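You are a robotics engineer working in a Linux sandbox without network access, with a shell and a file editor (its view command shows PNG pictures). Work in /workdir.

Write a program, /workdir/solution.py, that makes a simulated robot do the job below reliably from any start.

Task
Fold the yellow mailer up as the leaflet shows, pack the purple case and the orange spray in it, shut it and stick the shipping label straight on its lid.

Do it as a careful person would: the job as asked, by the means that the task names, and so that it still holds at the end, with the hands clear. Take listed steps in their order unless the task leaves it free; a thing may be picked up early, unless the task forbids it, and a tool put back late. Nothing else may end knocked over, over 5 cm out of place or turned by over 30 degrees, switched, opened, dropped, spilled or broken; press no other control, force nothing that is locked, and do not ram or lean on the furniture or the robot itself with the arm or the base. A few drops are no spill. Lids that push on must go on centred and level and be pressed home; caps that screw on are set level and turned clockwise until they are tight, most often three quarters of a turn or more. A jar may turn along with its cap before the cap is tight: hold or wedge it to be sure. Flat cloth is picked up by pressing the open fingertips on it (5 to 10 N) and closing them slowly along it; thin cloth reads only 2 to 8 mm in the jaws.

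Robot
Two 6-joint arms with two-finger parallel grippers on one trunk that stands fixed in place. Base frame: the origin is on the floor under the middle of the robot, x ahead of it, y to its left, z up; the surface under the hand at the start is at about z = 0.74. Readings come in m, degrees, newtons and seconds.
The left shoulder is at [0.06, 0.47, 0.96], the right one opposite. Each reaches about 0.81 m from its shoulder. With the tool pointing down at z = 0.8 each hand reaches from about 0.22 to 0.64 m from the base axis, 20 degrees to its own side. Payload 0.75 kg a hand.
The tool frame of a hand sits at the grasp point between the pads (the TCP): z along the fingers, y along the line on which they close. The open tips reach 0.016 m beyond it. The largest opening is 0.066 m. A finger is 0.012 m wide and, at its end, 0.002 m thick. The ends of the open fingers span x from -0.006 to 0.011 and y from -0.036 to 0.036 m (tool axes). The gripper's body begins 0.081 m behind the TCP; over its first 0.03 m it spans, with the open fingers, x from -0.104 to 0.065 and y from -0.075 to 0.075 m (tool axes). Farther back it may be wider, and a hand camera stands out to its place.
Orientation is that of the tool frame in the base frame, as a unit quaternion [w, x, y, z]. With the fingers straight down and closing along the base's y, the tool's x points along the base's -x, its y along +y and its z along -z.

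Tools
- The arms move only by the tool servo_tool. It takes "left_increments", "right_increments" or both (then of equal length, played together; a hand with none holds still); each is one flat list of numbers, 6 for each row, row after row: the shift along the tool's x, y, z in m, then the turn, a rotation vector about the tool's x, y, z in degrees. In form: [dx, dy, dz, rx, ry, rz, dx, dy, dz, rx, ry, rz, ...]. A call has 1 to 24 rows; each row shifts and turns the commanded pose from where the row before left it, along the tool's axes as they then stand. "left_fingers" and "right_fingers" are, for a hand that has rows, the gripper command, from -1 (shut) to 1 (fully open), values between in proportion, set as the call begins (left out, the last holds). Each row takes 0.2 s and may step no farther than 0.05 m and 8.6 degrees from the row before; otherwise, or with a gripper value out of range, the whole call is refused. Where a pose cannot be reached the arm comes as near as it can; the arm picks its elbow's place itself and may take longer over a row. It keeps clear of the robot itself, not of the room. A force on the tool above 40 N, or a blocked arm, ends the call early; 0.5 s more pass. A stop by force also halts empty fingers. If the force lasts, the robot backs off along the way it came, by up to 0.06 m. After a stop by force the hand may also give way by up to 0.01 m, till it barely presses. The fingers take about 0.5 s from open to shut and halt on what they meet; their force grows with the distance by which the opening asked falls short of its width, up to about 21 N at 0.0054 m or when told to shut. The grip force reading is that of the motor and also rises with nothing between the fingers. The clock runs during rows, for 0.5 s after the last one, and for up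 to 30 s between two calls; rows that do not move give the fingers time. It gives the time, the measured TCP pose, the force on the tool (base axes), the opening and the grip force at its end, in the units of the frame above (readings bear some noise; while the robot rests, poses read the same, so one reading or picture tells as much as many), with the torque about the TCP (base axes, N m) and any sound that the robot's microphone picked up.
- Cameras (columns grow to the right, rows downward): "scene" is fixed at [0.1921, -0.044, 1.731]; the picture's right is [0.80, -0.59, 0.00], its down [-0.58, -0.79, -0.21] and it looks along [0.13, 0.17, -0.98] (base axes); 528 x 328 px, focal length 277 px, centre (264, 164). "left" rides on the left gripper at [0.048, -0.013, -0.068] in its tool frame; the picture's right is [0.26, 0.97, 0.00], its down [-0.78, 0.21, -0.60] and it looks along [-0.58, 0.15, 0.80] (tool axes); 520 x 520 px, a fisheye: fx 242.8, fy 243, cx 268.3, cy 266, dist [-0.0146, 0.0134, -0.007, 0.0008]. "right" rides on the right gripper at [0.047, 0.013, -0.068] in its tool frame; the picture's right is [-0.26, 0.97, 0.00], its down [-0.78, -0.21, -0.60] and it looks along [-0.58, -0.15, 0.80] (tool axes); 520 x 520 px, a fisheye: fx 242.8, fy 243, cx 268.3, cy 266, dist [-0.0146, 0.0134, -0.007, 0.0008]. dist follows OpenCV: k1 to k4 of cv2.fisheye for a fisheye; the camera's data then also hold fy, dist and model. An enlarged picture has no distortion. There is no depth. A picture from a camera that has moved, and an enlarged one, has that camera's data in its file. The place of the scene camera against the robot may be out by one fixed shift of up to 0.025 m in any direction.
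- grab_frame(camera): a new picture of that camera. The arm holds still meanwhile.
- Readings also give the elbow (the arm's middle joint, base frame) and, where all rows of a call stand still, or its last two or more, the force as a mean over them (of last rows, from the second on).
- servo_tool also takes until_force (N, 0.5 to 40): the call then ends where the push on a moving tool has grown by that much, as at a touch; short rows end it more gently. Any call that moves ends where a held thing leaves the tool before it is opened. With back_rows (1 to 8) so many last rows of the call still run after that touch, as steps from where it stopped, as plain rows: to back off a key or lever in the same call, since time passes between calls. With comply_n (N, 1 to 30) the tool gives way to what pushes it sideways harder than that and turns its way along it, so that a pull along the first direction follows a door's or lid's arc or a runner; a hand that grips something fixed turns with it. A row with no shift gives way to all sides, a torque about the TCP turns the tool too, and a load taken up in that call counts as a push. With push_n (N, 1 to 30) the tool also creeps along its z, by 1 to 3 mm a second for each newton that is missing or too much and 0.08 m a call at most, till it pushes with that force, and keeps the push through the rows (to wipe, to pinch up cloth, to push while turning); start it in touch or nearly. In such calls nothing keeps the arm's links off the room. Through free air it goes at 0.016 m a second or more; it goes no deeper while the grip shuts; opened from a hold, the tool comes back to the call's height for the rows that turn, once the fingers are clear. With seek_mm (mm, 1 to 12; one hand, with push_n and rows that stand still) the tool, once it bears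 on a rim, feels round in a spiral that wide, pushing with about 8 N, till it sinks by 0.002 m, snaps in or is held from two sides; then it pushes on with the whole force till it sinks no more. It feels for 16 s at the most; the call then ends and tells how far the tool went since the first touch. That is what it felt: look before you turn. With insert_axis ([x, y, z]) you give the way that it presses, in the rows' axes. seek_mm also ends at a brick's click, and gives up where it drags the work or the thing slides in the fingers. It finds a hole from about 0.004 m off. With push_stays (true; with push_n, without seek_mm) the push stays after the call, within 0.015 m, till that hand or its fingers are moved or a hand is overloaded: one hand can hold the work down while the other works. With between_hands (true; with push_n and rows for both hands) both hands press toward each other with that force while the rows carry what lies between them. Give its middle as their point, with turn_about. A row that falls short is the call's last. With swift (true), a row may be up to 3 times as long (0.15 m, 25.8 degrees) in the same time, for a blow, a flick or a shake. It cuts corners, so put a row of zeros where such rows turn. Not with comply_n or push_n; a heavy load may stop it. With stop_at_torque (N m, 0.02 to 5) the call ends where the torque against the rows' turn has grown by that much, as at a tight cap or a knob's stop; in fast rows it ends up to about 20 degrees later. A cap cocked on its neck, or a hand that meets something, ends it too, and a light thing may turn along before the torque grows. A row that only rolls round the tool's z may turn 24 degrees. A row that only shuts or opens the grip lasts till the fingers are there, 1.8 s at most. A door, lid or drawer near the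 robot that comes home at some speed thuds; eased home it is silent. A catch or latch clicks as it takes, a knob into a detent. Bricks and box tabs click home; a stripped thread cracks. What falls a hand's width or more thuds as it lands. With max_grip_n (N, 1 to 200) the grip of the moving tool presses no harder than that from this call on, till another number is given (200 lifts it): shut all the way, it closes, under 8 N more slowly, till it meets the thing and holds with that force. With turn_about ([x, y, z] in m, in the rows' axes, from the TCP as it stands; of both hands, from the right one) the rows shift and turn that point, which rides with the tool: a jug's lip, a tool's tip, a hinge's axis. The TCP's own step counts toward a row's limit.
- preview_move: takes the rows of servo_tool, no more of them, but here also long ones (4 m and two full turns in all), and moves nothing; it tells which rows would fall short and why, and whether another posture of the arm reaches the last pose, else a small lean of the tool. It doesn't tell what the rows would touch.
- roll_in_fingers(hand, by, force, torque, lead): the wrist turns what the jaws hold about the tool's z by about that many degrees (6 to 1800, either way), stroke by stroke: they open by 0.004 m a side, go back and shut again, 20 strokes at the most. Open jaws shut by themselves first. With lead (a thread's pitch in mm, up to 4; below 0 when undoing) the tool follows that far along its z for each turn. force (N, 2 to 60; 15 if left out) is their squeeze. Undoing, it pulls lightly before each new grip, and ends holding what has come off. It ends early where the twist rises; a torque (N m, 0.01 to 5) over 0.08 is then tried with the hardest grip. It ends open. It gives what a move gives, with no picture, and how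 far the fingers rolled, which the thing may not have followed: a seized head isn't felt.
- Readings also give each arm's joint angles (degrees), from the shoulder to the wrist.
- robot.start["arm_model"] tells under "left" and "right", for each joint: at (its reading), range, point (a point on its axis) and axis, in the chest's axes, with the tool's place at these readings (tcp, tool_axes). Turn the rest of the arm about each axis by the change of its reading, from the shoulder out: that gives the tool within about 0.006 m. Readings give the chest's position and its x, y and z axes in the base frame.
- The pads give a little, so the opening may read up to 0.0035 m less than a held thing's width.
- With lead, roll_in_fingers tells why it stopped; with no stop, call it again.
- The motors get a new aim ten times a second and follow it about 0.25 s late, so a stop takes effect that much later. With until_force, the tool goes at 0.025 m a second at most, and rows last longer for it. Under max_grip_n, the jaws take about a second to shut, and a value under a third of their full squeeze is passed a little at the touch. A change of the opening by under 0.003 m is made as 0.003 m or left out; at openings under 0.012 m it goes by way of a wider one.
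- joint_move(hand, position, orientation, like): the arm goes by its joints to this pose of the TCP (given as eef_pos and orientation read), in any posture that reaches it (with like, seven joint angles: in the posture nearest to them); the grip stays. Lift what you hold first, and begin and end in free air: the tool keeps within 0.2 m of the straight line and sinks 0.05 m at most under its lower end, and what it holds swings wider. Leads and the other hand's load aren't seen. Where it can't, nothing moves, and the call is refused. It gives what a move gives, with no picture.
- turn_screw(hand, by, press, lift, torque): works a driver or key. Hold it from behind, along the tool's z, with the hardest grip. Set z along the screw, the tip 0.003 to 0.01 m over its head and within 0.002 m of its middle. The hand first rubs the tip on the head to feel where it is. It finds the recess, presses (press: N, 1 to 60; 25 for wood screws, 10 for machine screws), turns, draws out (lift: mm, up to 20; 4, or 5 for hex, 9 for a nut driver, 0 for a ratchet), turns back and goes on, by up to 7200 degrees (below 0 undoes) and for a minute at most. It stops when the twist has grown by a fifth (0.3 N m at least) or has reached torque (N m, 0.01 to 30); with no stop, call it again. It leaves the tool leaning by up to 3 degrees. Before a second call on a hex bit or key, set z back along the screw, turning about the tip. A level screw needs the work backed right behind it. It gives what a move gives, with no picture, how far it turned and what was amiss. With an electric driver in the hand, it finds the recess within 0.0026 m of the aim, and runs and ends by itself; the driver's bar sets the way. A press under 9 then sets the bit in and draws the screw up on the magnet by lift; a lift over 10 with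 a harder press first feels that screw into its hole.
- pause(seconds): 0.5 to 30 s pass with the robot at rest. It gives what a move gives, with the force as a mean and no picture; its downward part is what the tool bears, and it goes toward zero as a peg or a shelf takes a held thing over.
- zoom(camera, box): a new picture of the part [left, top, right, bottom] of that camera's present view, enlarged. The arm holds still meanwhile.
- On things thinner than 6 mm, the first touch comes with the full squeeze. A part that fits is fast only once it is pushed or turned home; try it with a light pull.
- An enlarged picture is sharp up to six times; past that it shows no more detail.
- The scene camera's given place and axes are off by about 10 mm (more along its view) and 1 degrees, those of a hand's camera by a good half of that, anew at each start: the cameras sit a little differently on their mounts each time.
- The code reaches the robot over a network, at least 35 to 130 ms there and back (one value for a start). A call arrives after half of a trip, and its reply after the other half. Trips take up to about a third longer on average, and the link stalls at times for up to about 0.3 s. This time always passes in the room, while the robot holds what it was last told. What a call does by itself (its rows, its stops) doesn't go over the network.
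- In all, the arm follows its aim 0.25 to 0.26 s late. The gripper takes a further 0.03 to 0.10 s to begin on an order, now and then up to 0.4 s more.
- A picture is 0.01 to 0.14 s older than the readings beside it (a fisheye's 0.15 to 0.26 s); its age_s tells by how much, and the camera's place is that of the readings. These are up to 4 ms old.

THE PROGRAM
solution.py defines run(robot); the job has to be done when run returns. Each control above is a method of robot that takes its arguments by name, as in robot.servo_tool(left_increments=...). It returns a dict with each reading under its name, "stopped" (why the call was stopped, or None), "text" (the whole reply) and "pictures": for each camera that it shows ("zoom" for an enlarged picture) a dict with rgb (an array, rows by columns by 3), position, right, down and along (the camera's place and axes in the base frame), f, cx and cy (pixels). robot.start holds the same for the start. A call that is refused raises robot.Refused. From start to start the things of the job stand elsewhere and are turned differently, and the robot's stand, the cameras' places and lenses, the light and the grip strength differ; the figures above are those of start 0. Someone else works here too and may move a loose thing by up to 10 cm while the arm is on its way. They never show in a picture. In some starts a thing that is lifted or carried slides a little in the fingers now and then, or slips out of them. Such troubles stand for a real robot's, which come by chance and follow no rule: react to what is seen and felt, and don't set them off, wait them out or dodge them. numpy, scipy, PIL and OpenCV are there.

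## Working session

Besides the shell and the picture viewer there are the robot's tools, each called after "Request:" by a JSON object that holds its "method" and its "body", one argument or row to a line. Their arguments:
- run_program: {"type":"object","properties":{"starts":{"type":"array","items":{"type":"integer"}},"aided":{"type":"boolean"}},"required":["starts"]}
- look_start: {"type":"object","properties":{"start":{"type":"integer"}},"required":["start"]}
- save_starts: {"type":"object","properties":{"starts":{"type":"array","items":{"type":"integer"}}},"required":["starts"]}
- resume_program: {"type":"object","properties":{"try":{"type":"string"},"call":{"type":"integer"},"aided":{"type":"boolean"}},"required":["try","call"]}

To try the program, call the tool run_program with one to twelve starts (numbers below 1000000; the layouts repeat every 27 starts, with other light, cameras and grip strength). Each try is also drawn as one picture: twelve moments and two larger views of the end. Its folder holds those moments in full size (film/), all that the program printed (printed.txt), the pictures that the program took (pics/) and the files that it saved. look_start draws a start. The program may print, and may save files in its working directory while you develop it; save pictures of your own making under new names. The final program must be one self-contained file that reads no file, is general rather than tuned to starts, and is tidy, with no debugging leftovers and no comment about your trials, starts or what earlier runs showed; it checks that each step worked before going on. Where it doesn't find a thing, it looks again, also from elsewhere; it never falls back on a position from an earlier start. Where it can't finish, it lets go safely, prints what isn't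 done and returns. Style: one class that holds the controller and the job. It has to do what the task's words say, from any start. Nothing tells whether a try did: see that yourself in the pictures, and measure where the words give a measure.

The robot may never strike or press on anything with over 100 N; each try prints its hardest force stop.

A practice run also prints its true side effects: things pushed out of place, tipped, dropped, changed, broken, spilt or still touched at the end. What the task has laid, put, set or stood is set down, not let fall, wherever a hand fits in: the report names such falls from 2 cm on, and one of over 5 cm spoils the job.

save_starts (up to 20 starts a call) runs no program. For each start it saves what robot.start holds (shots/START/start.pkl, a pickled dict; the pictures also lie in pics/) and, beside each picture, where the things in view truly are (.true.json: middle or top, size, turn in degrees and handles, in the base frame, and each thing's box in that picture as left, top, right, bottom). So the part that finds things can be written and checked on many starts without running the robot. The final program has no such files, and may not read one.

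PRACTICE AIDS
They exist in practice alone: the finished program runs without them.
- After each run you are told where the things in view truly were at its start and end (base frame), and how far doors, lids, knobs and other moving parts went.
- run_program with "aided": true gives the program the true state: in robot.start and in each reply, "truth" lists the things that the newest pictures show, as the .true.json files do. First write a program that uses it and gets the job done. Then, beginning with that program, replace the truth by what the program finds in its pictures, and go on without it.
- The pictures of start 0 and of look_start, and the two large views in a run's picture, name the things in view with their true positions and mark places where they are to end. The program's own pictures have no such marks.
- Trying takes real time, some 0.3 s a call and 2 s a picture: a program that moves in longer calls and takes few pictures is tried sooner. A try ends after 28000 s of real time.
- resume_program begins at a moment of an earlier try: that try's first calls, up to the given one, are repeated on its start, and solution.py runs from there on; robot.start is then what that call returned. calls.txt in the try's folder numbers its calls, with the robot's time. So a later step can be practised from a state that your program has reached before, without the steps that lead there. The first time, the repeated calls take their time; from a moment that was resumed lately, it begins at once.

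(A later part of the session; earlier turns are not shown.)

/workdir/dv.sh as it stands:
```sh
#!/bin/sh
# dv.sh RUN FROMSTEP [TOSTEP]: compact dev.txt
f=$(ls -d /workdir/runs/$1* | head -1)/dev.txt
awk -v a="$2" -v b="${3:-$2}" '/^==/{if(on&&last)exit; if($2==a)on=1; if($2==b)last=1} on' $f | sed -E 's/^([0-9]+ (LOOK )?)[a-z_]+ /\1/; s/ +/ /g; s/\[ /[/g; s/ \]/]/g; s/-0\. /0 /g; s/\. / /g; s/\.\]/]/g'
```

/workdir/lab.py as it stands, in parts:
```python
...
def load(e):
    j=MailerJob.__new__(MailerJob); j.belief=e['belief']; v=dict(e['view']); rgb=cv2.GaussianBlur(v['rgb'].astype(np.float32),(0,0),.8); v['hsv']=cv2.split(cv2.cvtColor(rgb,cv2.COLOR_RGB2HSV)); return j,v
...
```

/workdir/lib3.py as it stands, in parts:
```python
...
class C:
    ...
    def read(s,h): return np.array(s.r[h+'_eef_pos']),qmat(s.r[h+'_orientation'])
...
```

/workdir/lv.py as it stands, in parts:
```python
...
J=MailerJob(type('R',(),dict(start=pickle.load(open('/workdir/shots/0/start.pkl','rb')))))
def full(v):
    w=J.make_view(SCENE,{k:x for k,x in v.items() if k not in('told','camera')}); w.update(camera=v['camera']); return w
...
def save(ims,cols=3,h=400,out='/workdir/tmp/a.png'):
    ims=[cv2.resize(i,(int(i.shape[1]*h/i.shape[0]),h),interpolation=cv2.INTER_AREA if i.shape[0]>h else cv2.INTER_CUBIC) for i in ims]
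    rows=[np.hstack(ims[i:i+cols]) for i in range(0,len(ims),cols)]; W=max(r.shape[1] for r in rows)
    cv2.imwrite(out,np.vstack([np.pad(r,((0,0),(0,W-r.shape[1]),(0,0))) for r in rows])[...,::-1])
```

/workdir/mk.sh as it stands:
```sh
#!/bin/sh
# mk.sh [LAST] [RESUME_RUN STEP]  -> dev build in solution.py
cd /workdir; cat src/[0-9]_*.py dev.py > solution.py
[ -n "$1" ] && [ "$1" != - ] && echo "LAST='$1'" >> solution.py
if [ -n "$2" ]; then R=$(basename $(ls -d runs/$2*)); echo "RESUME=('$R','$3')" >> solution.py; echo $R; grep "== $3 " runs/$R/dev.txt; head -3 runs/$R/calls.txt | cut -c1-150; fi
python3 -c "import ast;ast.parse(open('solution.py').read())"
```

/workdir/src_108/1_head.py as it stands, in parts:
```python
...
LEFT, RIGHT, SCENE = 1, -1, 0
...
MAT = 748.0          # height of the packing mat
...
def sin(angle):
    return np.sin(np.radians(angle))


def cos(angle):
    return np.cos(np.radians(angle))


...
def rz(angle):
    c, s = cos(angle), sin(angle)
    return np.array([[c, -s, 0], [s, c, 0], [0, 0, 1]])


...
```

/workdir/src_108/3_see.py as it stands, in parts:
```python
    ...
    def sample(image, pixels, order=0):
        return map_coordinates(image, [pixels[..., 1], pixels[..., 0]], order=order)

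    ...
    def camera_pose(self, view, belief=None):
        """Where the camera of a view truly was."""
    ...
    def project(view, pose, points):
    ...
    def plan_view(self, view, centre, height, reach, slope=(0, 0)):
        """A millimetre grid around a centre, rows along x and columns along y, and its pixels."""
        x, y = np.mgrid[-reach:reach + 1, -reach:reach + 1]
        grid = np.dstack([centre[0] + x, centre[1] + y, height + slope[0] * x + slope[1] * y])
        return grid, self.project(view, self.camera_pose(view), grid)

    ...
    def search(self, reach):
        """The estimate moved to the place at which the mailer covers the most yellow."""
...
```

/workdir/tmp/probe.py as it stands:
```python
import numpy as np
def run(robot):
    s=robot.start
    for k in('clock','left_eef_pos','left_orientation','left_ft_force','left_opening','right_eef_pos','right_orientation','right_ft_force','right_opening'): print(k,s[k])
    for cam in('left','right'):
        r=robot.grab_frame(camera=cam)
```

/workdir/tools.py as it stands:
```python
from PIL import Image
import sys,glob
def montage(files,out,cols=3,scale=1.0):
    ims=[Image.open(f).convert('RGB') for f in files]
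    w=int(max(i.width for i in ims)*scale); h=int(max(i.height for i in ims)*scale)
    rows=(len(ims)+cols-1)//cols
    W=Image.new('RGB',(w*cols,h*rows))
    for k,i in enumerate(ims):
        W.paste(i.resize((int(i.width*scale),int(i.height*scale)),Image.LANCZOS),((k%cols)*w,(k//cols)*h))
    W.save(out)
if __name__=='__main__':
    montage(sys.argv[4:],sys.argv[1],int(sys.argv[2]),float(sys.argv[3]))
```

Request:
{"method": "resume_program", "body": {
  "try": "109_start5421",
  "call": 478,
  "aided": true
}}

```text
start 5421: the program ran to its end; ended at 1241 s after 142 calls; force stops 0; side effects: none; picture: runs/111_start5421/film.png
truly, at the start (base frame, m): yellow mailer middle [0.25, 0.176, 0.749], turned -90.0 degrees; purple case middle [0.341, 0.502, 0.759], turned -169.0 degrees; yellow mailer inside top [0.254, 0.176, 0.751], turned -90.0 degrees; orange spray middle [0.489, 0.448, 0.765], turned -96.0 degrees; shipping label middle [0.36, -0.136, 0.823], turned -90.0 degrees; yellow mailer right back ear middle [0.339, 0.065, 0.749], turned to 0.0 degrees (shut 90.0, open 0.0); yellow mailer right lid wing middle [0.43, 0.076, 0.749], turned to 0.0 degrees (shut 90.0, open 0.0); label feeder middle [0.403, -0.136, 0.785], turned -90.0 degrees; yellow mailer right wall top middle [0.25, 0.021, 0.749], turned to -0.0 degrees (shut 90.0, open 0.0); yellow mailer right inner wall middle [0.25, -0.013, 0.749], turned to -0.0 degrees (shut 90.0, open 0.0); yellow mailer right outer wall middle [0.25, 0.056, 0.749], turned to 0.0 degrees (shut 90.0, open 0.0); yellow mailer back wall middle [0.341, 0.176, 0.749], turned to -0.0 degrees (shut 90.0, open 0.0); packing board middle [0.342, 0.176, 0.744], turned -90.0 degrees; yellow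 mailer lid middle [0.429, 0.176, 0.749], turned to 0.0 degrees (shut 90.0, open 0.0); yellow mailer right front ear middle [0.161, 0.065, 0.749], turned to -0.0 degrees (shut 90.0, open 0.0); yellow mailer tuck flap middle [0.515, 0.176, 0.749], turned to 0.0 degrees (shut 90.0, open 0.0)
truly, at the end (base frame, m): yellow mailer middle [0.415, 0.088, 0.749], turned -88.0 degrees; purple case middle [0.408, 0.092, 0.762], turned 179.0 degrees; shipping label middle [0.363, -0.137, 0.823], turned -90.0 degrees; label feeder middle [0.406, -0.137, 0.785], turned -90.0 degrees; yellow mailer right lid wing middle [0.415, 0.013, 0.829], turned to 94.2 degrees (shut 90.0, open 0.0); yellow mailer left lid wing middle [0.41, 0.163, 0.829], turned to 95.1 degrees (shut 90.0, open 0.0); yellow mailer right wall top middle [0.418, 0.003, 0.813], turned to 82.3 degrees (shut 90.0, open 0.0); yellow mailer left wall top middle [0.413, 0.173, 0.813], turned to 85.1 degrees (shut 90.0, open 0.0); yellow mailer right outer wall middle [0.418, 0.0, 0.781], turned to 89.6 degrees (shut 90.0, open 0.0); yellow mailer right inner wall middle [0.418, 0.007, 0.782], turned to 96.9 degrees (shut 90.0, open 0.0); yellow mailer left outer wall middle [0.412, 0.177, 0.781], turned to 89.6 degrees (shut 90.0, open 0.0); yellow mailer right front ear middle [0.385, 0.002, 0.779], turned to 89.5 degrees (shut 90.0, open 0.0); yellow mailer left inner wall middle [0.413, 0.17, 0.782], turned to 94.2 degrees (shut 90.0, open 0.0); yellow mailer tuck flap middle [0.354, 0.086, 0.877], turned to 46.4 degrees (shut 90.0, open 0.0); yellow mailer lid middle [0.427, 0.089, 0.847], turned to 52.1 degrees (shut 90.0, open 0.0); packing board middle [0.345, 0.175, 0.744], turned -90.0 degrees
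truly, parts that move: yellow mailer right back ear turns from 90 (shut) to 0 (open) degrees: 0 at the start, -27.8 to 140.6 on the way, 89.5 at the end; yellow mailer right lid wing turns from 90 (shut) to 0 (open) degrees: 0 at the start, -4.2 to 160.1 on the way, 94.2 at the end; yellow mailer right wall top turns from 90 (shut) to 0 (open) degrees: -0 at the start, -0 to 99.8 on the way, 82.3 at the end; yellow mailer right inner wall turns from 90 (shut) to 0 (open) degrees: -0 at the start, -0 to 109.9 on the way, 96.9 at the end; yellow mailer right outer wall turns from 90 (shut) to 0 (open) degrees: 0 at the start, -0.1 to 90.5 on the way, 89.6 at the end; yellow mailer back wall turns from 90 (shut) to 0 (open) degrees: -0 at the start, -0 to 148.1 on the way, 91.2 at the end; yellow mailer lid turns from 90 (shut) to 0 (open) degrees: 0 at the start, -58.3 to 86.2 on the way, 52.1 at the end; yellow mailer right front ear turns from 90 (shut) to 0 (open) degrees: -0 at the start, -72.7 to 144.2 on the way, 89.5 at the end
Trouble in 'shut lid': the lid is not shut.
Trouble in 'shut lid': the lid is not shut.
Trouble in 'shut lid': the lid is not shut.
Not done: shut lid
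```

```bash
cd /workdir && sh dd.sh 111 | head -40; cat dd.sh
```

```text
478 LOOK 0.95 14.5s [390 103 -2] err [-0 -0 -0] F=90 B=91 lid=-28 tuck=55 Lfe=90/90 Lbe=90/90 Lw=100/95 Lo=89/90 Lt=90/84 Li=90/95 Rfe=90 Rbe=90 Rw=96/94 Ro=89/90 Rt=80/81 Ri=94/98
== shut_lid from call 478
479 l[-21 145 146] e[1 -1 0]f F[-10 1 2] op56 M[0 0 0] Lt=84 Li=95 lid=-27
480 l[-22 81 86] e[0 0 0]f F[-9 4 4] op56 M[0 0 0]
481 l[-17 81 73] e[5 -6 20] F[-14 7 31] op56 M[0 0 0]
482 r[133 -129 153] e[0 0 -1]f F[-12 -6 5] op45 M[0 0 0]
483 r[134 -42 154] e[1 0 0]f F[-16 -11 6] op45 M[1 0 0]
484 r[46 -40 178] e[-1 1 4]f F[9 8 -5] op45 M[1 0 0] tuck=62 lid=6
485 r[-13 -36 127] e[-3 4 6]f F[7 9 -2] op46 M[1 0 0] tuck=101 lid=45
486 r[-29 -35 101] e[-4 5 2]f F[0 3 8] op46 M[1 0 0] lid=61
487 r[-35 -34 98] e[2 6 14] F[2 6 14] op47 M[1 0 0] tuck=104
488 l[-22 186 155] e[0 0 -1] F[-2 0 -8] op56 M[1 0 0]
489 STOP stopped in row 5 (right hand): the held thing left the tool; the commanded pose is now the measured one
492 r[-35 -30 93] e[5 -3 -1] F[-7 -10 4] op45 M[4 0 0] tuck=60 lid=72
493 r[-42 -30 94] e[7 -3 1] F[11 11 -4] op63 M[4 0 0]
494 r[-45 -28 74] e[8 -1 8] F[0 -1 10] op63 M[4 0 0] tuck=49 lid=86
496 r[-49 -30 168] e[4 -2 -4] F[0 1 -7] op63 M[3 -0 0] tuck=46 lid=52
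497 r[3 -200 189] e[3 -3 -3]f F[8 8 -3] op63 NOTE FEEDER[0 -1 0] M[3 -0 0]
500 LOOK 0.96 3.0s [393 101 -1] err [-0 -0 0] lid=52 tuck=50/46 Lw=102/95 Lt=90/84 Li=90/95
TROUBLE 500 the lid is not shut
END shut_lid 500 t976 [396 101 -2] lid=52 tuck=46 Li=95 Lt=84
501 r[-2 -200 189] e[0 -1 0] F[6 6 -3] op63 M[0 0 -0]
502 l[-21 188 159] e[0 0 1] F[3 0 -5] op56 M[0 0 -0]
503 l[-23 147 145] e[1 0 0] F[6 -2 -6] op56 M[1 -3 -0]
504 l[-24 148 146] e[0 0 0] F[6 -2 -6] op66 M[1 -3 -0]
505 l[-23 198 230] e[1 1 0]f F[-2 -1 -8] op66 M[1 -3 -0]
506 l[-1 197 191] e[-1 0 0]f F[-9 5 -2] op66 M[1 -3 -0]
507 r[0 -197 191] e[0 -1 -1]f F[-10 -9 -1] op63 M[1 -3 -0]
510 LOOK 0.96 14.3s [394 97 -1] err [-0 -0 0] F=91 B=92 lid=51 tuck=44 Lfe=90 Lbe=90 Lw=102/95 Lo=90/90 Lt=90/84 Li=90/95 Rfe=90/90 Rbe=90/90 Rw=94/94 Ro=90/90 Rt=80/82 Ri=94/98
== shut_lid from call 510
511 l[3 197 193] e[3 0 1]f F[-4 1 1] op66 M[0 0 -0]
514 LOOK 0.96 0.5s [394 97 -1] err [-0 -0 0] lid=51 tuck=44 Lw=102/95 Lt=90/84 Li=90/95
515 r[-21 -144 143] e[1 0 -1]f F[3 1 5] op55 M[0 0 -0]
516 r[-21 -80 83] e[1 0 -1]f F[-8 -11 3] op55 M[0 0 0]
517 r[-21 -78 69] e[1 7 18] F[0 -1 20] op56 M[0 1 0]
518 l[-71 170 130] e[-1 0 0]f F[5 0 3] op44 M[1 1 0]
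519 l[-71 53 130] e[0 0 0]f F[-7 4 5] op44 M[1 1 0]
520 l[-70 53 130] e[0 0 -1] F[-9 5 8] op2 M[1 1 0]
522 l[170 53 163] e[0 0 4] F[-15 2 7] op1 M[1 1 -0] tuck=44 lid=-58 B=89
524 l[69 53 179] e[0 0 8] F[0 3 11] op2 M[2 1 -0] Lw=102 tuck=101 lid=-18
#!/bin/sh
sed -E 's/^([0-9]+ (LOOK )?)[a-z_]+ /\1/; s/ +/ /g; s/\[ /[/g; s/\.[0-9]?( |\])/\1/g' $(ls -d /workdir/runs/$1* | head -1)/dev.txt | cut -c1-330
```

```bash
cd /workdir && cat > tmp/tk.py <<'E'
import glob,pickle,numpy as np,sys,re
for d in sorted(glob.glob('runs/*')):
    if int(d[5:8])<int(sys.argv[1]): continue
    try: T=open(d+'/dev.txt').read()
    except: continue
    if '== shut_lid' not in T: continue
    L=pickle.load(open(d+'/log.pkl','rb')); o=[]
    lines={int(l.split()[0]):l for l in T.split('\n') if re.match(r'\d+ shut_lid',l)}
    for e in L:
        if e['stage']!='shut_lid' or e['control']!='servo_tool': continue
        t={x['name'][14:]:x.get('now') for x in e['r'].get('truth',[])}
        l=lines.get(e['n'],'')
        if t.get('lid') and t.get('tuck flap') and 35<t['lid']<72.5 and t['tuck flap']>85 and ' r[' in l:
            o.append(f"{t['lid']:.0f}/{t['tuck flap']:.0f}"+re.search(r'e\[.*?\]',l)[0][1:])
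    print(d[5:].replace('start',''),*o[:4])
E
python3 tmp/tk.py 82
```

```text
082_21 44/103[-4 3 6] 60/106[-4 4 2] 70/109[0 0 0]
082_34 44/108[-3 2 5] 58/113[-2 2 2] 69/113[1 0 1]
082_49 43/106[-4 2 7] 58/112[-4 3 2] 71/113[0 1 -1]
082_51 44/106[-3 3 4] 60/108[-3 4 1] 69/110[1 1 1] 72/102[5 -2 1]
082_59 45/105[-3 3 4] 60/107[-4 2 0] 70/108[0 0 0]
082_77 42/108[-3 2 6] 61/111[-4 5 0] 70/112[0 0 0]
083_109 45/106[-3 2 4] 59/108[-3 3 2] 70/109[0 0 1] 72/102[5 -3 0]
083_137 44/106[-4 3 6] 59/111[-3 3 2]
083_166 46/104[-4 2 5] 60/109[-4 3 1] 69/110[1 0 1] 71/102[6 -1 0]
083_195 45/108[-4 2 5] 60/114[-4 3 -1] 67/117[3 1 2] 70/103[6 -1 1]
083_225 44/105[-2 1 6] 61/104[-5 3 1] 71/108[0 1 -1]
083_255 44/107[-4 3 5] 59/112[-3 4 1] 69/115[0 0 1] 70/103[6 -2 1]
084_14 43/106[-3 3 5] 59/111[-2 2 2] 70/112[1 1 0]
084_15 43/111[-2 3 5] 58/113[-3 3 3] 69/116[1 1 1] 71/103[5 -2 0]
084_16
084_17 44/105[-5 3 5] 60/114[-3 2 0] 69/114[0 0 1] 71/103[5 -2 0]
084_18 45/104[-2 3 5] 61/105[-5 4 1] 71/107[0 0 0]
084_19 46/104[-3 2 6] 63/105[-5 2 -1] 72/106[-1 0 -1]
084_20 42/110[-4 3 4] 57/116[-2 2 2] 69/118[1 -1 0] 71/103[6 -2 0]
084_26 44/108[-3 2 4] 56/113[-1 3 4] 70/111[0 0 -1]
085_16 44/108[-3 3 5] 58/112[-2 3 2] 70/114[1 0 0] 72/102[4 -1 -1]
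086_27 45/106[-3 2 5] 45/106[0 0 0] 45/106[-2 2 5] 59/113[-1 3 0]
086_28 44/106[-3 3 6] 61/105[-5 4 0] 70/108[0 1 0] 71/108[0 0 0]
086_29 44/104[-3 2 6] 59/106[-4 3 3] 70/109[0 1 0]
086_31 45/105[-2 3 5] 60/107[-3 4 1] 71/108[0 1 -1]
086_34 42/108[-3 3 7] 57/112[-2 4 3] 69/114[1 0 0] 72/103[6 -2 -1]
087_28 47/106[-2 2 5] 64/105[-4 4 1]
090_1090 40/109[-3 4 6] 56/114[-2 2 3] 69/115[0 -1 0] 71/103[4 -1 -1]
090_1105 44/104[-4 3 6] 59/114[-2 2 0] 69/113[0 1 1] 71/103[4 -2 0]
097_35 44/105[-2 2 6] 61/104[-5 4 1] 70/110[0 0 1] 72/103[4 -3 -1]
097_40 42/104[-3 3 7] 60/106[-5 5 1] 69/108[-1 1 1]
098_14142 44/109[-4 3 4] 59/112[-4 4 1] 68/116[1 1 1] 69/103[7 -4 1]
098_48 43/107[-4 3 6] 60/110[-5 3 1] 68/112[0 0 2] 71/103[5 -3 1]
098_75 44/105[-3 3 6] 61/110[-3 3 -1] 69/112[1 1 1] 71/103[4 -1 1]
099_102 44/107[-4 3 5] 60/109[-6 4 2] 69/113[0 1 1] 70/103[6 -3 0]
099_48 43/108[-4 3 5] 58/110[-5 4 3] 68/114[0 0 1] 70/103[7 -2 2]
099_50 41/110[-3 3 5] 57/114[-2 2 2] 69/116[1 0 0] 71/103[4 -2 0]
099_62 45/105[-3 2 6] 62/105[-6 3 1] 71/108[-1 0 -1]
099_75 42/107[-3 3 8] 61/108[-6 4 0] 70/112[0 1 0]
099_78 43/107[-4 3 5] 58/112[-3 4 1] 69/115[1 1 0] 71/103[6 -2 0]
110_5421 44/103[-4 3 6] 60/107[-4 3 2] 71/109[0 0 -1]
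110_5427 46/104[-3 3 5] 63/105[-5 5 1] 70/108[0 1 1]
110_5428 47/102[-5 2 5] 61/103[-5 3 2] 71/107[0 0 1]
111_5421 45/101[-3 4 6] 61/102[-4 5 2] 61/104[2 6 14] 48/101[-3 3 4]
```

```bash
cd /workdir; cat runs/109_start5428/printed.txt; sed -n 335,400p runs/109_start5428/calls.txt | awk '{printf "%s:%s:%s ", $1,$2, substr($4,1,1)}'; echo; ls runs/109_start5428/pics/*.png | xargs -n1 basename | awk -F_ '$1>380 && $1<480' | tr '\n' ' '; sh dv.sh 110_start5428 pack_case pack_spray
```

```text
Trouble in 'pack case': stopped in row 9 (left hand): the force on the tool passed its limit at 40 N (the readings are from after the stop); the commanded pose is now the measured one.
The mailer is folded, packed, shut and labelled.
335:667.4:s 336:668.4:s 337:670.6:s 338:672.6:s 339:676.4:s 340:679.0:s 341:679.1:z 342:679.2:g 343:679.2:g 344:679.9:z 345:680.0:g 346:680.1:g 347:683.9:s 348:684.0:g 349:687.7:s 350:689.3:s 351:689.3:g 352:690.8:s 353:693.2:s 354:694.0:j 355:694.7:j 356:695.5:s 357:697.5:s 358:698.2:s 359:700.2:s 360:701.2:s 361:703.0:s 362:704.1:s 363:704.2:z 364:704.2:g 365:704.3:g 366:716.7:z 367:716.8:g 368:716.9:g 369:721.0:s 370:721.0:g 371:724.3:s 372:725.9:s 373:726.0:g 374:727.4:s 375:729.8:s 376:731.3:s 377:732.0:s 378:734.0:s 379:735.6:s 380:735.6:g 381:738.0:s 382:739.9:s 383:741.4:s 384:742.8:s 385:745.6:s 386:746.3:s 387:746.4:g 388:746.5:z 389:746.6:g 390:746.7:g 391:750.9:s 392:750.9:g 393:753.0:s 394:754.6:s 395:754.6:g 396:756.1:s 397:758.4:s 398:759.9:s 399:760.7:s 400:762.6:s 
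389_zoom.png 390_left.png 391_right.png 392_zoom.png 393_left.png 394_right.png 397_left.png 400_left.png 412_zoom.png 413_left.png 414_right.png 415_zoom.png 416_left.png 417_right.png 420_left.png 423_left.png 430_left.png 437_left.png 438_zoom.png 439_left.png 440_right.png 442_left.png 445_left.png 453_left.png 460_left.png 462_zoom.png 463_left.png 464_right.png 479_zoom.png == pack_case from call 339
342 LOOK 0.93 0.6s [388.9 86.6 0.5] err [-0.2 -0.4 -0.6] Lt=89/82 Li=91/98 Rt=91/80 Ri=90/99
343 l[43 260 190] e[0 0 -1]f F[-6 2 0] op66.1 M[0.2 0.4 0.6]
344 ITEM case [344 367] -90 true [346 369 759] 270.0 0
345 l[-42 276 150] e[0 -1 0]f F[10 -4 -1] op66.1 M[0.2 0.4 0.6]
346 l[-43 277 75] e[0 0 0]f F[2 0 6] op66.1 M[0.2 0.4 0.6]
347 ITEM case [346 364] -90 true [346 369 759] 270.0 0
348 l[-40 275 38] e[0 0 0]f F[3 0 5] op66.1 M[0.2 0.4 0.6]
349 l[-41 274 6] e[-1 0 0]f F[2 0 5] op66.1 M[0.2 0.4 0.6]
350 l[-41 274 6] e[0 0 0] F[0 0 7] op54.9 M[0.2 0.4 0.6]
351 l[-41 274 6] e[0 0 0] F[0 0 6] op54.9 M[0.2 0.4 0.6]
352 l[-41 273 104] e[-1 -1 -1]f F[-1 -2 -8] op54.9 M[0.2 0.4 0.6]
353 l[-2 187 109] e[0 0 -1]f F[-9 7 -1] op54.9 M[0.2 0.4 0.6]
354 ITEM case [386 276] -90 true [385 281 863] -89.0 0
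355 l[-2 -2 111] e[0 1 1] F[-10 13 -1] op54.9 M[0.2 0.4 0.6]
356 l[-2 -3 21] e[0 1 0]f F[-1 2 3] op54.9 M[0.2 0.4 0.6]
357 l[-2 -4 9] e[0 0 1] F[2 -2 6] op54.9 M[0.2 0.4 0.6]
358 l[-2 -4 9] e[0 0 1] F[5 -5 -1] op65.8 M[-0.8 0.4 0.6]
359 l[-2 -5 130] e[0 -1 0]f F[2 -2 -6] op65.8 M[-2.8 1.4 0.6]
360 l[-2 -5 132] e[0 -1 2] F[-1 0 -7] op65.8 M[-2.8 1.4 0.6]
361 ITEM case [384 88] -89 true [384 92 762] -89.0 0
END pack_case 361 t702 [386 90 1]
== pack_spray from call 361
364 LOOK 0.91 0.7s [386.3 87.5 0.7] err [0.2 -0.5 -0.3] Lt=89/82 Li=91/98 Rt=90/80 Ri=90/99
365 l[44 261 191] e[1 1 0]f F[11 -5 0] op65.8 M[-0.2 0.5 0.3]
366 ITEM spray [532 414] 156 true [532 421 765] 152.0 0
367 l[152 323 149] e[-1 1 -1]f F[-15 1 -2] op65.8 M[-0.2 0.5 0.3]
368 l[154 323 76] e[1 0 1]f F[4 0 4] op65.8 M[-0.2 0.5 0.3]
369 ITEM spray [530 412] 153 true [532 421 765] 152.0 0
370 l[151 321 44] e[0 0 1]f F[4 0 4] op65.8 M[-0.2 0.5 0.3]
371 l[150 320 10] e[-1 -1 -1]f F[3 -1 4] op65.8 M[-0.2 0.5 0.3]
372 l[150 320 9] e[-1 -1 -2] F[-1 0 5] op32.9 M[-0.2 0.5 0.3]
373 l[150 320 9] e[-1 -1 -2] F[0 0 5] op32.9 M[-0.2 0.5 0.3]
374 l[149 319 103] e[-1 -2 -2]f F[-1 0 -8] op32.9 M[-0.2 0.5 0.3]
375 l[-1 185 110] e[1 -1 0]f F[11 -7 -4] op32.9 M[-0.2 0.5 0.3]
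376 ITEM spray [384 275] 93 true [390 279 865] 91.0 0
377 l[-2 -2 109] e[0 1 -1] F[-10 13 -1] op32.9 M[-0.2 0.5 0.3]
378 l[-1 -3 48] e[1 0 0]f F[3 -3 4] op32.9 M[-0.2 0.5 0.3]
379 l[-1 -4 35] e[1 0 0] F[2 -2 5] op32.9 M[-0.2 0.5 0.3]
380 l[-1 -4 35] e[1 0 0] F[3 -3 1] op47.9 M[-0.2 0.5 0.3]
381 l[-2 -4 130] e[0 0 0]f F[-1 2 -6] op47.9 M[-0.2 0.5 0.3]
382 l[-1 -4 132] e[1 0 2] F[2 -2 -5] op66.1 M[-0.2 0.5 0.3]
383 ITEM spray [386 87] 93 true [392 90 790] 91.0 0
END pack_spray 383 t732 [386 90 1]
```

```bash
cd /workdir && P=runs/109_start5428/pics; python3 tools.py tmp/a.png 4 0.72 $P/397_left.png $P/400_left.png $P/420_left.png $P/423_left.png; cat $P/400_left.json; echo; cat $P/423_left.json; cp tmp/probe.py solution.py
```

```text
{"position": [0.3315, 0.4114, 0.9085], "right": [0.9682, 0.2492, 0.0218], "down": [0.1902, -0.7901, 0.5826], "along": [0.1624, -0.56, -0.8125], "f": 242.8, "cx": 268.3, "cy": 266.0, "fy": 243.0, "dist": [-0.0146, 0.0134, -0.007, 0.0008], "model": "fisheye", "age_s": 0.234}
{"position": [0.3874, 0.3903, 0.9086], "right": [0.8897, 0.4556, 0.0308], "down": [0.3525, -0.7282, 0.5877], "along": [0.2902, -0.512, -0.8085], "f": 242.8, "cx": 268.3, "cy": 266.0, "fy": 243.0, "dist": [-0.0146, 0.0134, -0.007, 0.0008], "model": "fisheye", "age_s": 0.233}
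```

View /workdir/tmp/a.png

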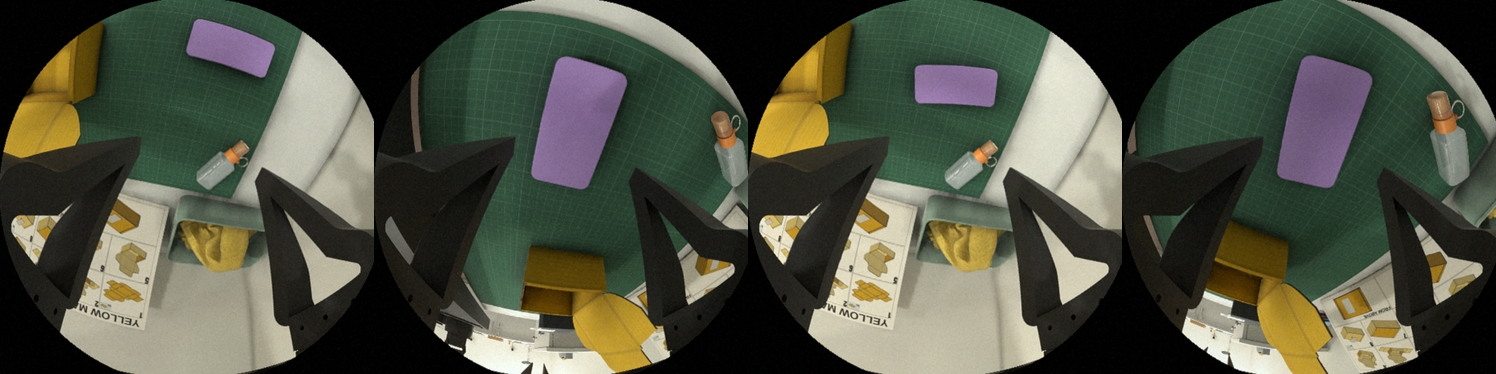

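Request:
{"method": "resume_program", "body": {
  "try": "109_start5428",
  "call": 353,
  "aided": true
}}

```text
start 5428: the program ran to its end; ended at 693 s after 2 calls; force stops 1, the hardest at 40 N; side effects: order case is still touched; picture: runs/112_start5428/film.png
truly, at the start (base frame, m): yellow mailer middle [0.3, 0.076, 0.749], turned -90.0 degrees; purple case middle [0.345, 0.369, 0.759], turned 180.0 degrees; yellow mailer inside top [0.304, 0.076, 0.751], turned -90.0 degrees; orange spray middle [0.531, 0.421, 0.765], turned 62.0 degrees; shipping label middle [0.41, -0.236, 0.823], turned -90.0 degrees; yellow mailer right back ear middle [0.389, -0.035, 0.749], turned to 0.0 degrees (shut 90.0, open 0.0); yellow mailer right outer wall middle [0.3, -0.044, 0.749], turned to 0.0 degrees (shut 90.0, open 0.0); yellow mailer back wall middle [0.391, 0.076, 0.749], turned to -0.0 degrees (shut 90.0, open 0.0); packing board middle [0.392, 0.076, 0.744], turned -90.0 degrees; yellow mailer right wall top middle [0.3, -0.079, 0.749], turned to -0.0 degrees (shut 90.0, open 0.0); yellow mailer right lid wing middle [0.48, -0.024, 0.749], turned to 0.0 degrees (shut 90.0, open 0.0); yellow mailer right inner wall middle [0.3, -0.113, 0.749], turned to -0.0 degrees (shut 90.0, open 0.0); yellow mailer lid middle [0.479, 0.076, 0.749], turned to 0.0 degrees (shut 90.0, open 0.0); yellow mailer right front ear middle [0.211, -0.035, 0.749], turned to -0.0 degrees (shut 90.0, open 0.0); yellow mailer front wall middle [0.21, 0.076, 0.749], turned to 0.0 degrees (shut 90.0, open 0.0); yellow mailer left back ear middle [0.389, 0.187, 0.749], turned to 0.0 degrees (shut 90.0, open 0.0)
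truly, at the end (base frame, m): yellow mailer middle [0.389, 0.088, 0.749], turned -90.0 degrees; purple case middle [0.414, 0.35, 0.759], turned -168.0 degrees; yellow mailer inside top [0.393, 0.088, 0.751], turned -90.0 degrees; orange spray middle [0.532, 0.421, 0.765], turned 62.0 degrees; shipping label middle [0.411, -0.236, 0.823], turned -90.0 degrees; yellow mailer right lid wing middle [0.477, -0.013, 0.863], turned to -1.4 degrees (shut 90.0, open 0.0); yellow mailer right wall top middle [0.389, 0.003, 0.813], turned to 81.5 degrees (shut 90.0, open 0.0); yellow mailer left outer wall middle [0.39, 0.177, 0.781], turned to 89.6 degrees (shut 90.0, open 0.0); yellow mailer left wall top middle [0.39, 0.173, 0.813], turned to 80.7 degrees (shut 90.0, open 0.0); yellow mailer left inner wall middle [0.39, 0.17, 0.783], turned to 98.6 degrees (shut 90.0, open 0.0); yellow mailer right outer wall middle [0.389, 0.0, 0.781], turned to 89.6 degrees (shut 90.0, open 0.0); yellow mailer right inner wall middle [0.389, 0.007, 0.783], turned to 97.8 degrees (shut 90.0, open 0.0); yellow mailer right front ear middle [0.355, 0.003, 0.78], turned to 89.5 degrees (shut 90.0, open 0.0); label feeder middle [0.454, -0.236, 0.785], turned -90.0 degrees; yellow mailer left lid wing middle [0.478, 0.188, 0.863], turned to -0.0 degrees (shut 90.0, open 0.0); yellow mailer lid middle [0.477, 0.088, 0.862], turned to -29.6 degrees (shut 90.0, open 0.0)
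truly, parts that move: yellow mailer right back ear turns from 90 (shut) to 0 (open) degrees: 0 at the start, -23.7 to 142.1 on the way, 89.5 at the end; yellow mailer right outer wall turns from 90 (shut) to 0 (open) degrees: 0 at the start, -0.1 to 90.4 on the way, 89.6 at the end; yellow mailer back wall turns from 90 (shut) to 0 (open) degrees: -0 at the start, -0 to 146.3 on the way, 90 at the end; yellow mailer right wall top turns from 90 (shut) to 0 (open) degrees: -0 at the start, -0 to 99.7 on the way, 81.5 at the end; yellow mailer right lid wing turns from 90 (shut) to 0 (open) degrees: 0 at the start, -1.5 to 0 on the way, -1.4 at the end; yellow mailer right inner wall turns from 90 (shut) to 0 (open) degrees: -0 at the start, -0.1 to 107.4 on the way, 97.8 at the end; yellow mailer lid turns from 90 (shut) to 0 (open) degrees: 0 at the start, -54.9 to 10 on the way, -29.6 at the end; yellow mailer right front ear turns from 90 (shut) to 0 (open) degrees: -0 at the start, -64.3 to 142.8 on the way, 89.5 at the end
clock 693.2
left_eef_pos [0.3526, 0.3597, 0.7845]
left_orientation [0.019, 0.711, 0.702, 0.022]
left_ft_force [0.2, 0.1, 4.6]
left_opening 0.0658
right_eef_pos [0.3916, -0.1134, 0.9604]
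right_orientation [0.158, -0.644, 0.73, 0.166]
right_ft_force [4.8, 3.4, 2.8]
right_opening 0.0283
```

```bash
cd /workdir; cat lv.py; cat ed.py; sh mk.sh pack_spray 110_start5427 pack_spray; echo "def RESYNC(s): pass" >> solution.py
```

```text
"log viewer helpers (dev): L=load(run); overlay(entry) draws the model on a logged view"
import pickle,glob,numpy as np,cv2
exec(''.join(open(f).read() for f in sorted(glob.glob('/workdir/src/[0-9]_*.py'))))
np.set_printoptions(precision=1,suppress=True,linewidth=200)
def load(run):
    d=sorted(glob.glob(f'/workdir/runs/{run}*'))[0]; return pickle.load(open(d+'/log.pkl','rb'))
J=MailerJob(type('R',(),dict(start=pickle.load(open('/workdir/shots/0/start.pkl','rb')))))
def full(v):
    w=J.make_view(SCENE,{k:x for k,x in v.items() if k not in('told','camera')}); w.update(camera=v['camera']); return w
def overlay(v,b,spots=False):
    im=v['rgb'].copy(); w=full(v); pose=J.camera_pose(w,b); c,px,_=J.silhouette(w,pose,*J.edge_points(b))
    for p in px: cv2.circle(im,tuple(int(x) for x in p.round()),1,(255,0,0),-1)
    if spots:
        for p in w['spots']: im[int(round(p[1])),int(round(p[0]))]=0,0,255
    return im
def save(ims,cols=3,h=400,out='/workdir/tmp/a.png'):
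    ims=[cv2.resize(i,(int(i.shape[1]*h/i.shape[0]),h),interpolation=cv2.INTER_AREA if i.shape[0]>h else cv2.INTER_CUBIC) for i in ims]
    rows=[np.hstack(ims[i:i+cols]) for i in range(0,len(ims),cols)]; W=max(r.shape[1] for r in rows)
    cv2.imwrite(out,np.vstack([np.pad(r,((0,0),(0,W-r.shape[1]),(0,0))) for r in rows])[...,::-1])
import glob
def sub(a,b,f=None):
    fs=[f] if f else [g for g in glob.glob('/workdir/src/[0-9]_*.py') if a in open(g).read()]
    assert len(fs)==1,(a,fs); s=open(fs[0]).read(); assert s.count(a)==1,(a,s.count(a)); open(fs[0],'w').write(s.replace(a,b))
def method(name,new):
    "replace a whole method (with decorator) by new text"
    import re
    for g in glob.glob('/workdir/src/[0-9]_*.py'):
        s=open(g).read(); m=re.search(r'^(    @\w+\n)?    def '+name+r'\(.*?(?=^    (def |@|# ---)|^def |\Z)',s,re.S|re.M)
        if m: open(g,'w').write(s[:m.start()]+(new.strip('\n')+'\n\n' if new else '')+s[m.end():]); return
    assert 0,name
110_start5427
== pack_spray from call 361
1 0.8 s joint_move
2 2.2 s servo_tool
3 3.3 s pause
```

Request:
{"method": "resume_program", "body": {
  "try": "109_start5427",
  "call": 381,
  "aided": true
}}

```text
start 5427: the program ran to its end; ended at 749 s after 27 calls; force stops 0; side effects: none; picture: runs/113_start5427/film.png
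truly, at the start (base frame, m): yellow mailer middle [0.3, 0.076, 0.749], turned -90.0 degrees; purple case middle [0.306, 0.376, 0.759], turned -174.0 degrees; yellow mailer inside top [0.304, 0.076, 0.751], turned -90.0 degrees; orange spray middle [0.539, 0.348, 0.765], turned -96.0 degrees; shipping label middle [0.41, -0.236, 0.823], turned -90.0 degrees; yellow mailer right back ear middle [0.389, -0.035, 0.749], turned to 0.0 degrees (shut 90.0, open 0.0); yellow mailer right outer wall middle [0.3, -0.044, 0.749], turned to 0.0 degrees (shut 90.0, open 0.0); yellow mailer right wall top middle [0.3, -0.079, 0.749], turned to -0.0 degrees (shut 90.0, open 0.0); yellow mailer back wall middle [0.391, 0.076, 0.749], turned to -0.0 degrees (shut 90.0, open 0.0); yellow mailer right inner wall middle [0.3, -0.113, 0.749], turned to -0.0 degrees (shut 90.0, open 0.0); packing board middle [0.392, 0.076, 0.744], turned -90.0 degrees; yellow mailer right lid wing middle [0.48, -0.024, 0.749], turned to 0.0 degrees (shut 90.0, open 0.0); yellow mailer right front ear middle [0.211, -0.035, 0.749], turned to -0.0 degrees (shut 90.0, open 0.0); yellow mailer lid middle [0.479, 0.076, 0.749], turned to 0.0 degrees (shut 90.0, open 0.0); yellow mailer front wall middle [0.21, 0.076, 0.749], turned to 0.0 degrees (shut 90.0, open 0.0); yellow mailer left back ear middle [0.389, 0.187, 0.749], turned to 0.0 degrees (shut 90.0, open 0.0)
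truly, at the end (base frame, m): yellow mailer middle [0.388, 0.083, 0.749], turned -90.0 degrees; purple case middle [0.387, 0.087, 0.762], turned -180.0 degrees; yellow mailer inside top [0.392, 0.083, 0.751], turned -90.0 degrees; orange spray middle [0.385, 0.094, 0.798], turned -151.0 degrees; shipping label middle [0.411, -0.236, 0.823], turned -90.0 degrees; yellow mailer lid middle [0.475, 0.083, 0.863], turned to -29.6 degrees (shut 90.0, open 0.0); yellow mailer left wall top middle [0.388, 0.168, 0.813], turned to 80.5 degrees (shut 90.0, open 0.0); yellow mailer right wall top middle [0.388, -0.002, 0.813], turned to 81.7 degrees (shut 90.0, open 0.0); yellow mailer front wall middle [0.329, 0.083, 0.781], turned to 89.3 degrees (shut 90.0, open 0.0); yellow mailer back wall middle [0.447, 0.083, 0.781], turned to 90.4 degrees (shut 90.0, open 0.0); yellow mailer left lid wing middle [0.475, 0.183, 0.863], turned to -0.1 degrees (shut 90.0, open 0.0); yellow mailer left inner wall middle [0.388, 0.164, 0.783], turned to 98.8 degrees (shut 90.0, open 0.0); yellow mailer tuck flap middle [0.516, 0.083, 0.937], turned to -0.2 degrees (shut 90.0, open 0.0); yellow mailer left outer wall middle [0.388, 0.171, 0.781], turned to 89.6 degrees (shut 90.0, open 0.0); yellow mailer right inner wall middle [0.388, 0.001, 0.782], turned to 97.6 degrees (shut 90.0, open 0.0); yellow mailer right lid wing middle [0.476, -0.017, 0.863], turned to -1.4 degrees (shut 90.0, open 0.0)
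truly, parts that move: yellow mailer right back ear turns from 90 (shut) to 0 (open) degrees: 0 at the start, -27.8 to 143.4 on the way, 89.5 at the end; yellow mailer right outer wall turns from 90 (shut) to 0 (open) degrees: 0 at the start, -0.1 to 90.4 on the way, 89.6 at the end; yellow mailer right wall top turns from 90 (shut) to 0 (open) degrees: -0 at the start, -0 to 99.6 on the way, 81.7 at the end; yellow mailer back wall turns from 90 (shut) to 0 (open) degrees: -0 at the start, -0 to 147.6 on the way, 90.4 at the end; yellow mailer right inner wall turns from 90 (shut) to 0 (open) degrees: -0 at the start, -0 to 108.3 on the way, 97.6 at the end; yellow mailer right lid wing turns from 90 (shut) to 0 (open) degrees: 0 at the start, -1.5 to 0 on the way, -1.4 at the end; yellow mailer right front ear turns from 90 (shut) to 0 (open) degrees: -0 at the start, -69 to 143.6 on the way, 89.5 at the end; yellow mailer lid turns from 90 (shut) to 0 (open) degrees: 0 at the start, -54.2 to 9.7 on the way, -29.6 at the end
The mailer is folded, packed, shut and labelled.
```

```bash
cd /workdir && sh dd.sh 113 | cut -c1-150; cat > tmp/sp.py <<'E'
import sys; sys.path.insert(0,'/workdir')
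from lv import *
import re,os
out=[]
for d in sorted(glob.glob('/workdir/runs/*')):
    n=int(os.path.basename(d)[:3])
    if n<80 or not os.path.exists(d+'/log.pkl') or not os.path.exists(d+'/dev.txt'): continue
    T=open(d+'/dev.txt').read(); items=re.findall(r'^(\d+) ITEM spray \[ *([\d.]+) +([-\d.]+) *\] (-?\d+) true(.*)$',T,re.M)
    if not items: continue
    L={e['n']:e for e in pickle.load(open(d+'/log.pkl','rb'))}
    for k,x,y,a,true in items:
        e=L[int(k)]
        if 'view' not in e: continue
        out.append(dict(run=os.path.basename(d),n=int(k),view=e['view'],belief=e['belief'],middle=np.array([float(x),float(y)]),direction=float(a),true=true,op=e['r']['left_opening'],stage=e['stage']))
pickle.dump(out,open('/workdir/tmp/sprays.pkl','wb')); print(len(out))
E
python3 tmp/sp.py
```

```text
366 LOOK 0.93 12.5s [389 85 0] err [0 -0 -0 ] F=90 B=90 lid=-30/-30 tuck=1/-0 Lfe=90 Lbe=90/90 Lw=2/-0 Lo=90 Lt=86 Li=90 Rfe=90/90 Rbe=90/90 Rw=1/-1 R
== pack_spray from call 366
369 LOOK 0.94 0.4s [388 85 0] err [0 -0 -0 ] Rt=90/82 Ri=90/98
370 l[45 261 191] e[1 1 1]f F[11 -3 1] op66 M[-0 0 0 ]
371 ITEM spray [571 393] 6 true [569 390 773] 95 90
372 l[187 307 150] e[0 0 0]f F[-18 2 -2] op66 M[-0 0 0 ] Ri=98
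373 l[187 308 75] e[0 1 0]f F[4 -1 5] op66 M[-0 0 0 ]
374 ITEM spray [569 393] 6 true [569 390 773] 95 90
375 l[186 308 43] e[0 1 0]f F[4 -1 5] op66 M[-0 0 0 ]
376 l[185 309 10] e[0 2 -1]f F[3 0 4] op66 M[-0 0 0 ]
377 l[185 309 10] e[0 2 -1] F[-4 1 4] op33 M[-0 0 0 ]
378 l[185 309 10] e[0 2 -1] F[-3 0 5] op33 M[-0 0 0 ]
379 l[185 309 103] e[-1 2 -2]f F[1 0 -7] op33 M[-0 0 0 ]
380 l[0 187 110] e[2 0 0]f F[11 -6 -3] op33 M[-0 0 0 ]
381 ITEM spray [387 264] 264 true [388 273 873] 3 90
382 l[-3 9 110] e[-1 1 0] F[-9 11 -2] op33 M[-0 0 0 ]
383 l[-3 8 48] e[-1 0 0]f F[2 -2 4] op33 M[-0 0 0 ]
384 l[-3 8 35] e[-1 0 0] F[0 0 4] op33 M[-0 0 0 ]
385 l[-3 8 34] e[-1 1 -1] F[-1 3 3] op48 M[-0 0 0 ]
386 l[-3 7 129] e[-1 -1 -1]f F[1 1 -8] op48 M[-0 0 0 ]
387 l[-3 7 130] e[-1 -1 0] F[0 0 -7] op66 M[-0 0 0 ]
388 ITEM spray [386 95] 273 true [385 94 798] -61 90
END pack_spray 388 t749 [388 83 0]Traceback (most recent call last):
  File "/workdir/tmp/sp.py", line 14, in <module>
    out.append(dict(run=os.path.basename(d),n=int(k),view=e['view'],belief=e['belief'],middle=np.array([float(x),float(y)]),direction=float(a),true=true,op=e['r']['left_opening'],stage=e['stage']))
                                                                                                                                                            ~~~~~~^^^^^^^^^^^^^^^^
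KeyError: 'left_opening'
```

```bash
cd /workdir && sed -i "s/op=e\['r'\]\['left_opening'\]/op=max([(j,x['r']['left_opening']) for j,x in L.items() if j<=int(k) and 'left_opening' in x['r']] or [(0,.066)])[1]/" tmp/sp.py && python3 tmp/sp.py && cat > tmp/sp2.py <<'E'
import sys; sys.path.insert(0,'/workdir')
from lv import *
S=pickle.load(open('/workdir/tmp/sprays.pkl','rb')); ims=[]; close=[]
for s in S:
    J.belief=s['belief']; v=full(s['view']); s['v']=v
    if v['camera']!=LEFT: continue
    z=J.camera_pose(v)[0][2]-MAT
    if s['op']>.06 and z<175: close.append(s)
print(len(close))
def strip(s,h=17):
    J.belief=s['belief']; v=s['v']; a,c=np.mgrid[-60:70:.5,-40:40:.5]; d=s['direction']
    P=np.dstack([s['middle'][0]+a*cos(d)-c*sin(d),s['middle'][1]+a*sin(d)+c*cos(d),MAT+h+0*a]); px=J.project(v,J.camera_pose(v),P)
    return np.dstack([J.sample(v['rgb'][...,k],px,1) for k in range(3)])
if __name__=='__main__':
    sel=close[::3]+close[-1:]
    save([strip(s) for s in sel],cols=9,h=260)
E
python3 tmp/sp2.py
```

```text
240
49
```

View /workdir/tmp/a.png

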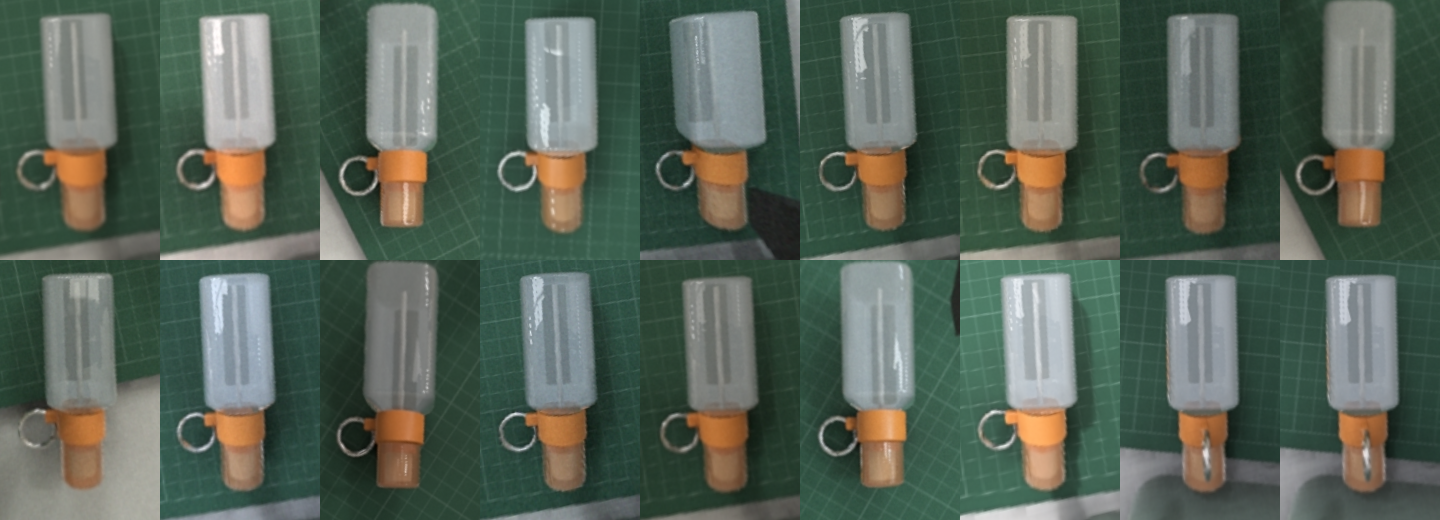

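```bash
cd /workdir && cat > tmp/sp3.py <<'E'
import sys; sys.path.insert(0,'/workdir'); sys.path.insert(0,'/workdir/tmp')
from sp2 import *
def width(s,base=0,sat=.45):
    J.belief=s['belief']; v=s['v']; d=s['direction']
    collar=s['middle']+24*np.array([cos(d),sin(d)])
    grid,px=J.plan_view(v,collar,MAT+base+17,25)
    hue,saturation,value=(J.sample(c,px) for c in v['hsv'])
    m=(hue>8)&(hue<33)&(saturation>sat)&(value>90)
    across=((grid[m][:,:2]-collar)@rz(d)[:2,:2])[:,1]
    return np.ptp(np.percentile(across,(.5,99.5)))
for sat in(.3,.45,.55):
    print(sat,np.array([width(s,sat=sat) for s in close]).round().astype(int))
print([s['run'] for s in close[-2:]])
inb=[s for s in S if s['v']['camera']==LEFT and s['op']>.06 and np.linalg.norm(s['middle']-s['belief'][:2])<30]
for sat in(.3,.45,.55):
    print(sat,np.array([width(s,25,sat=sat) for s in inb]).round().astype(int))
E
python3 tmp/sp3.py
```

```text
49
0.3 [30 29 29 30 29 29 29 30 29 29 29 29 31 29 29 29 29 29 29 29 29 29 30 29 29 29 29 29 28 29 29 29 29 29 29 28 29 29 29 29 29 29 29 29 29 29 29 29 23]
0.45 [30 29 29 30 29 29 29 28 28 29 29 29 31 29 29 29 29 29 29 29 30 29 30 29 29 29 29 29 28 28 29 29 29 29 29 29 29 29 29 29 29 29 29 29 29 29 30 29 23]
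0.55 [29 27 29 29 28 27 29 28 26 26 27 28 29 27 27 28 29 29 28 28 28 29 29 29 29 27 29 27 25 27 27 29 28 29 29 28 28 28 28 29 29 28 29 28 29 27 27 29 21]
['110_start5428', '113_start5427']
0.3 [42 39 30 49 28 42 30 38 37 42 41 34 41 28 38 42 42 40 30 30 37 35 41 37 41 29 29 36 39 30 30 35 38 39 40 42 38 38 39 28 40 29 35 29]
0.45 [41 27 29 43 28 28 28 29 28 41 34 28 28 28 37 32 40 36 28 30 37 29 27 29 29 28 27 29 28 28 28 28 29 29 39 28 28 28 33 28 39 28 28 23]
0.55 [27 26 28 39 26 26 28 27 25 26 25 27 27 28 27 27 39 28 28 28 27 28 27 28 28 26 26 28 27 27 27 27 27 27 38 27 27 27 27 27 35 27 28 21]
```

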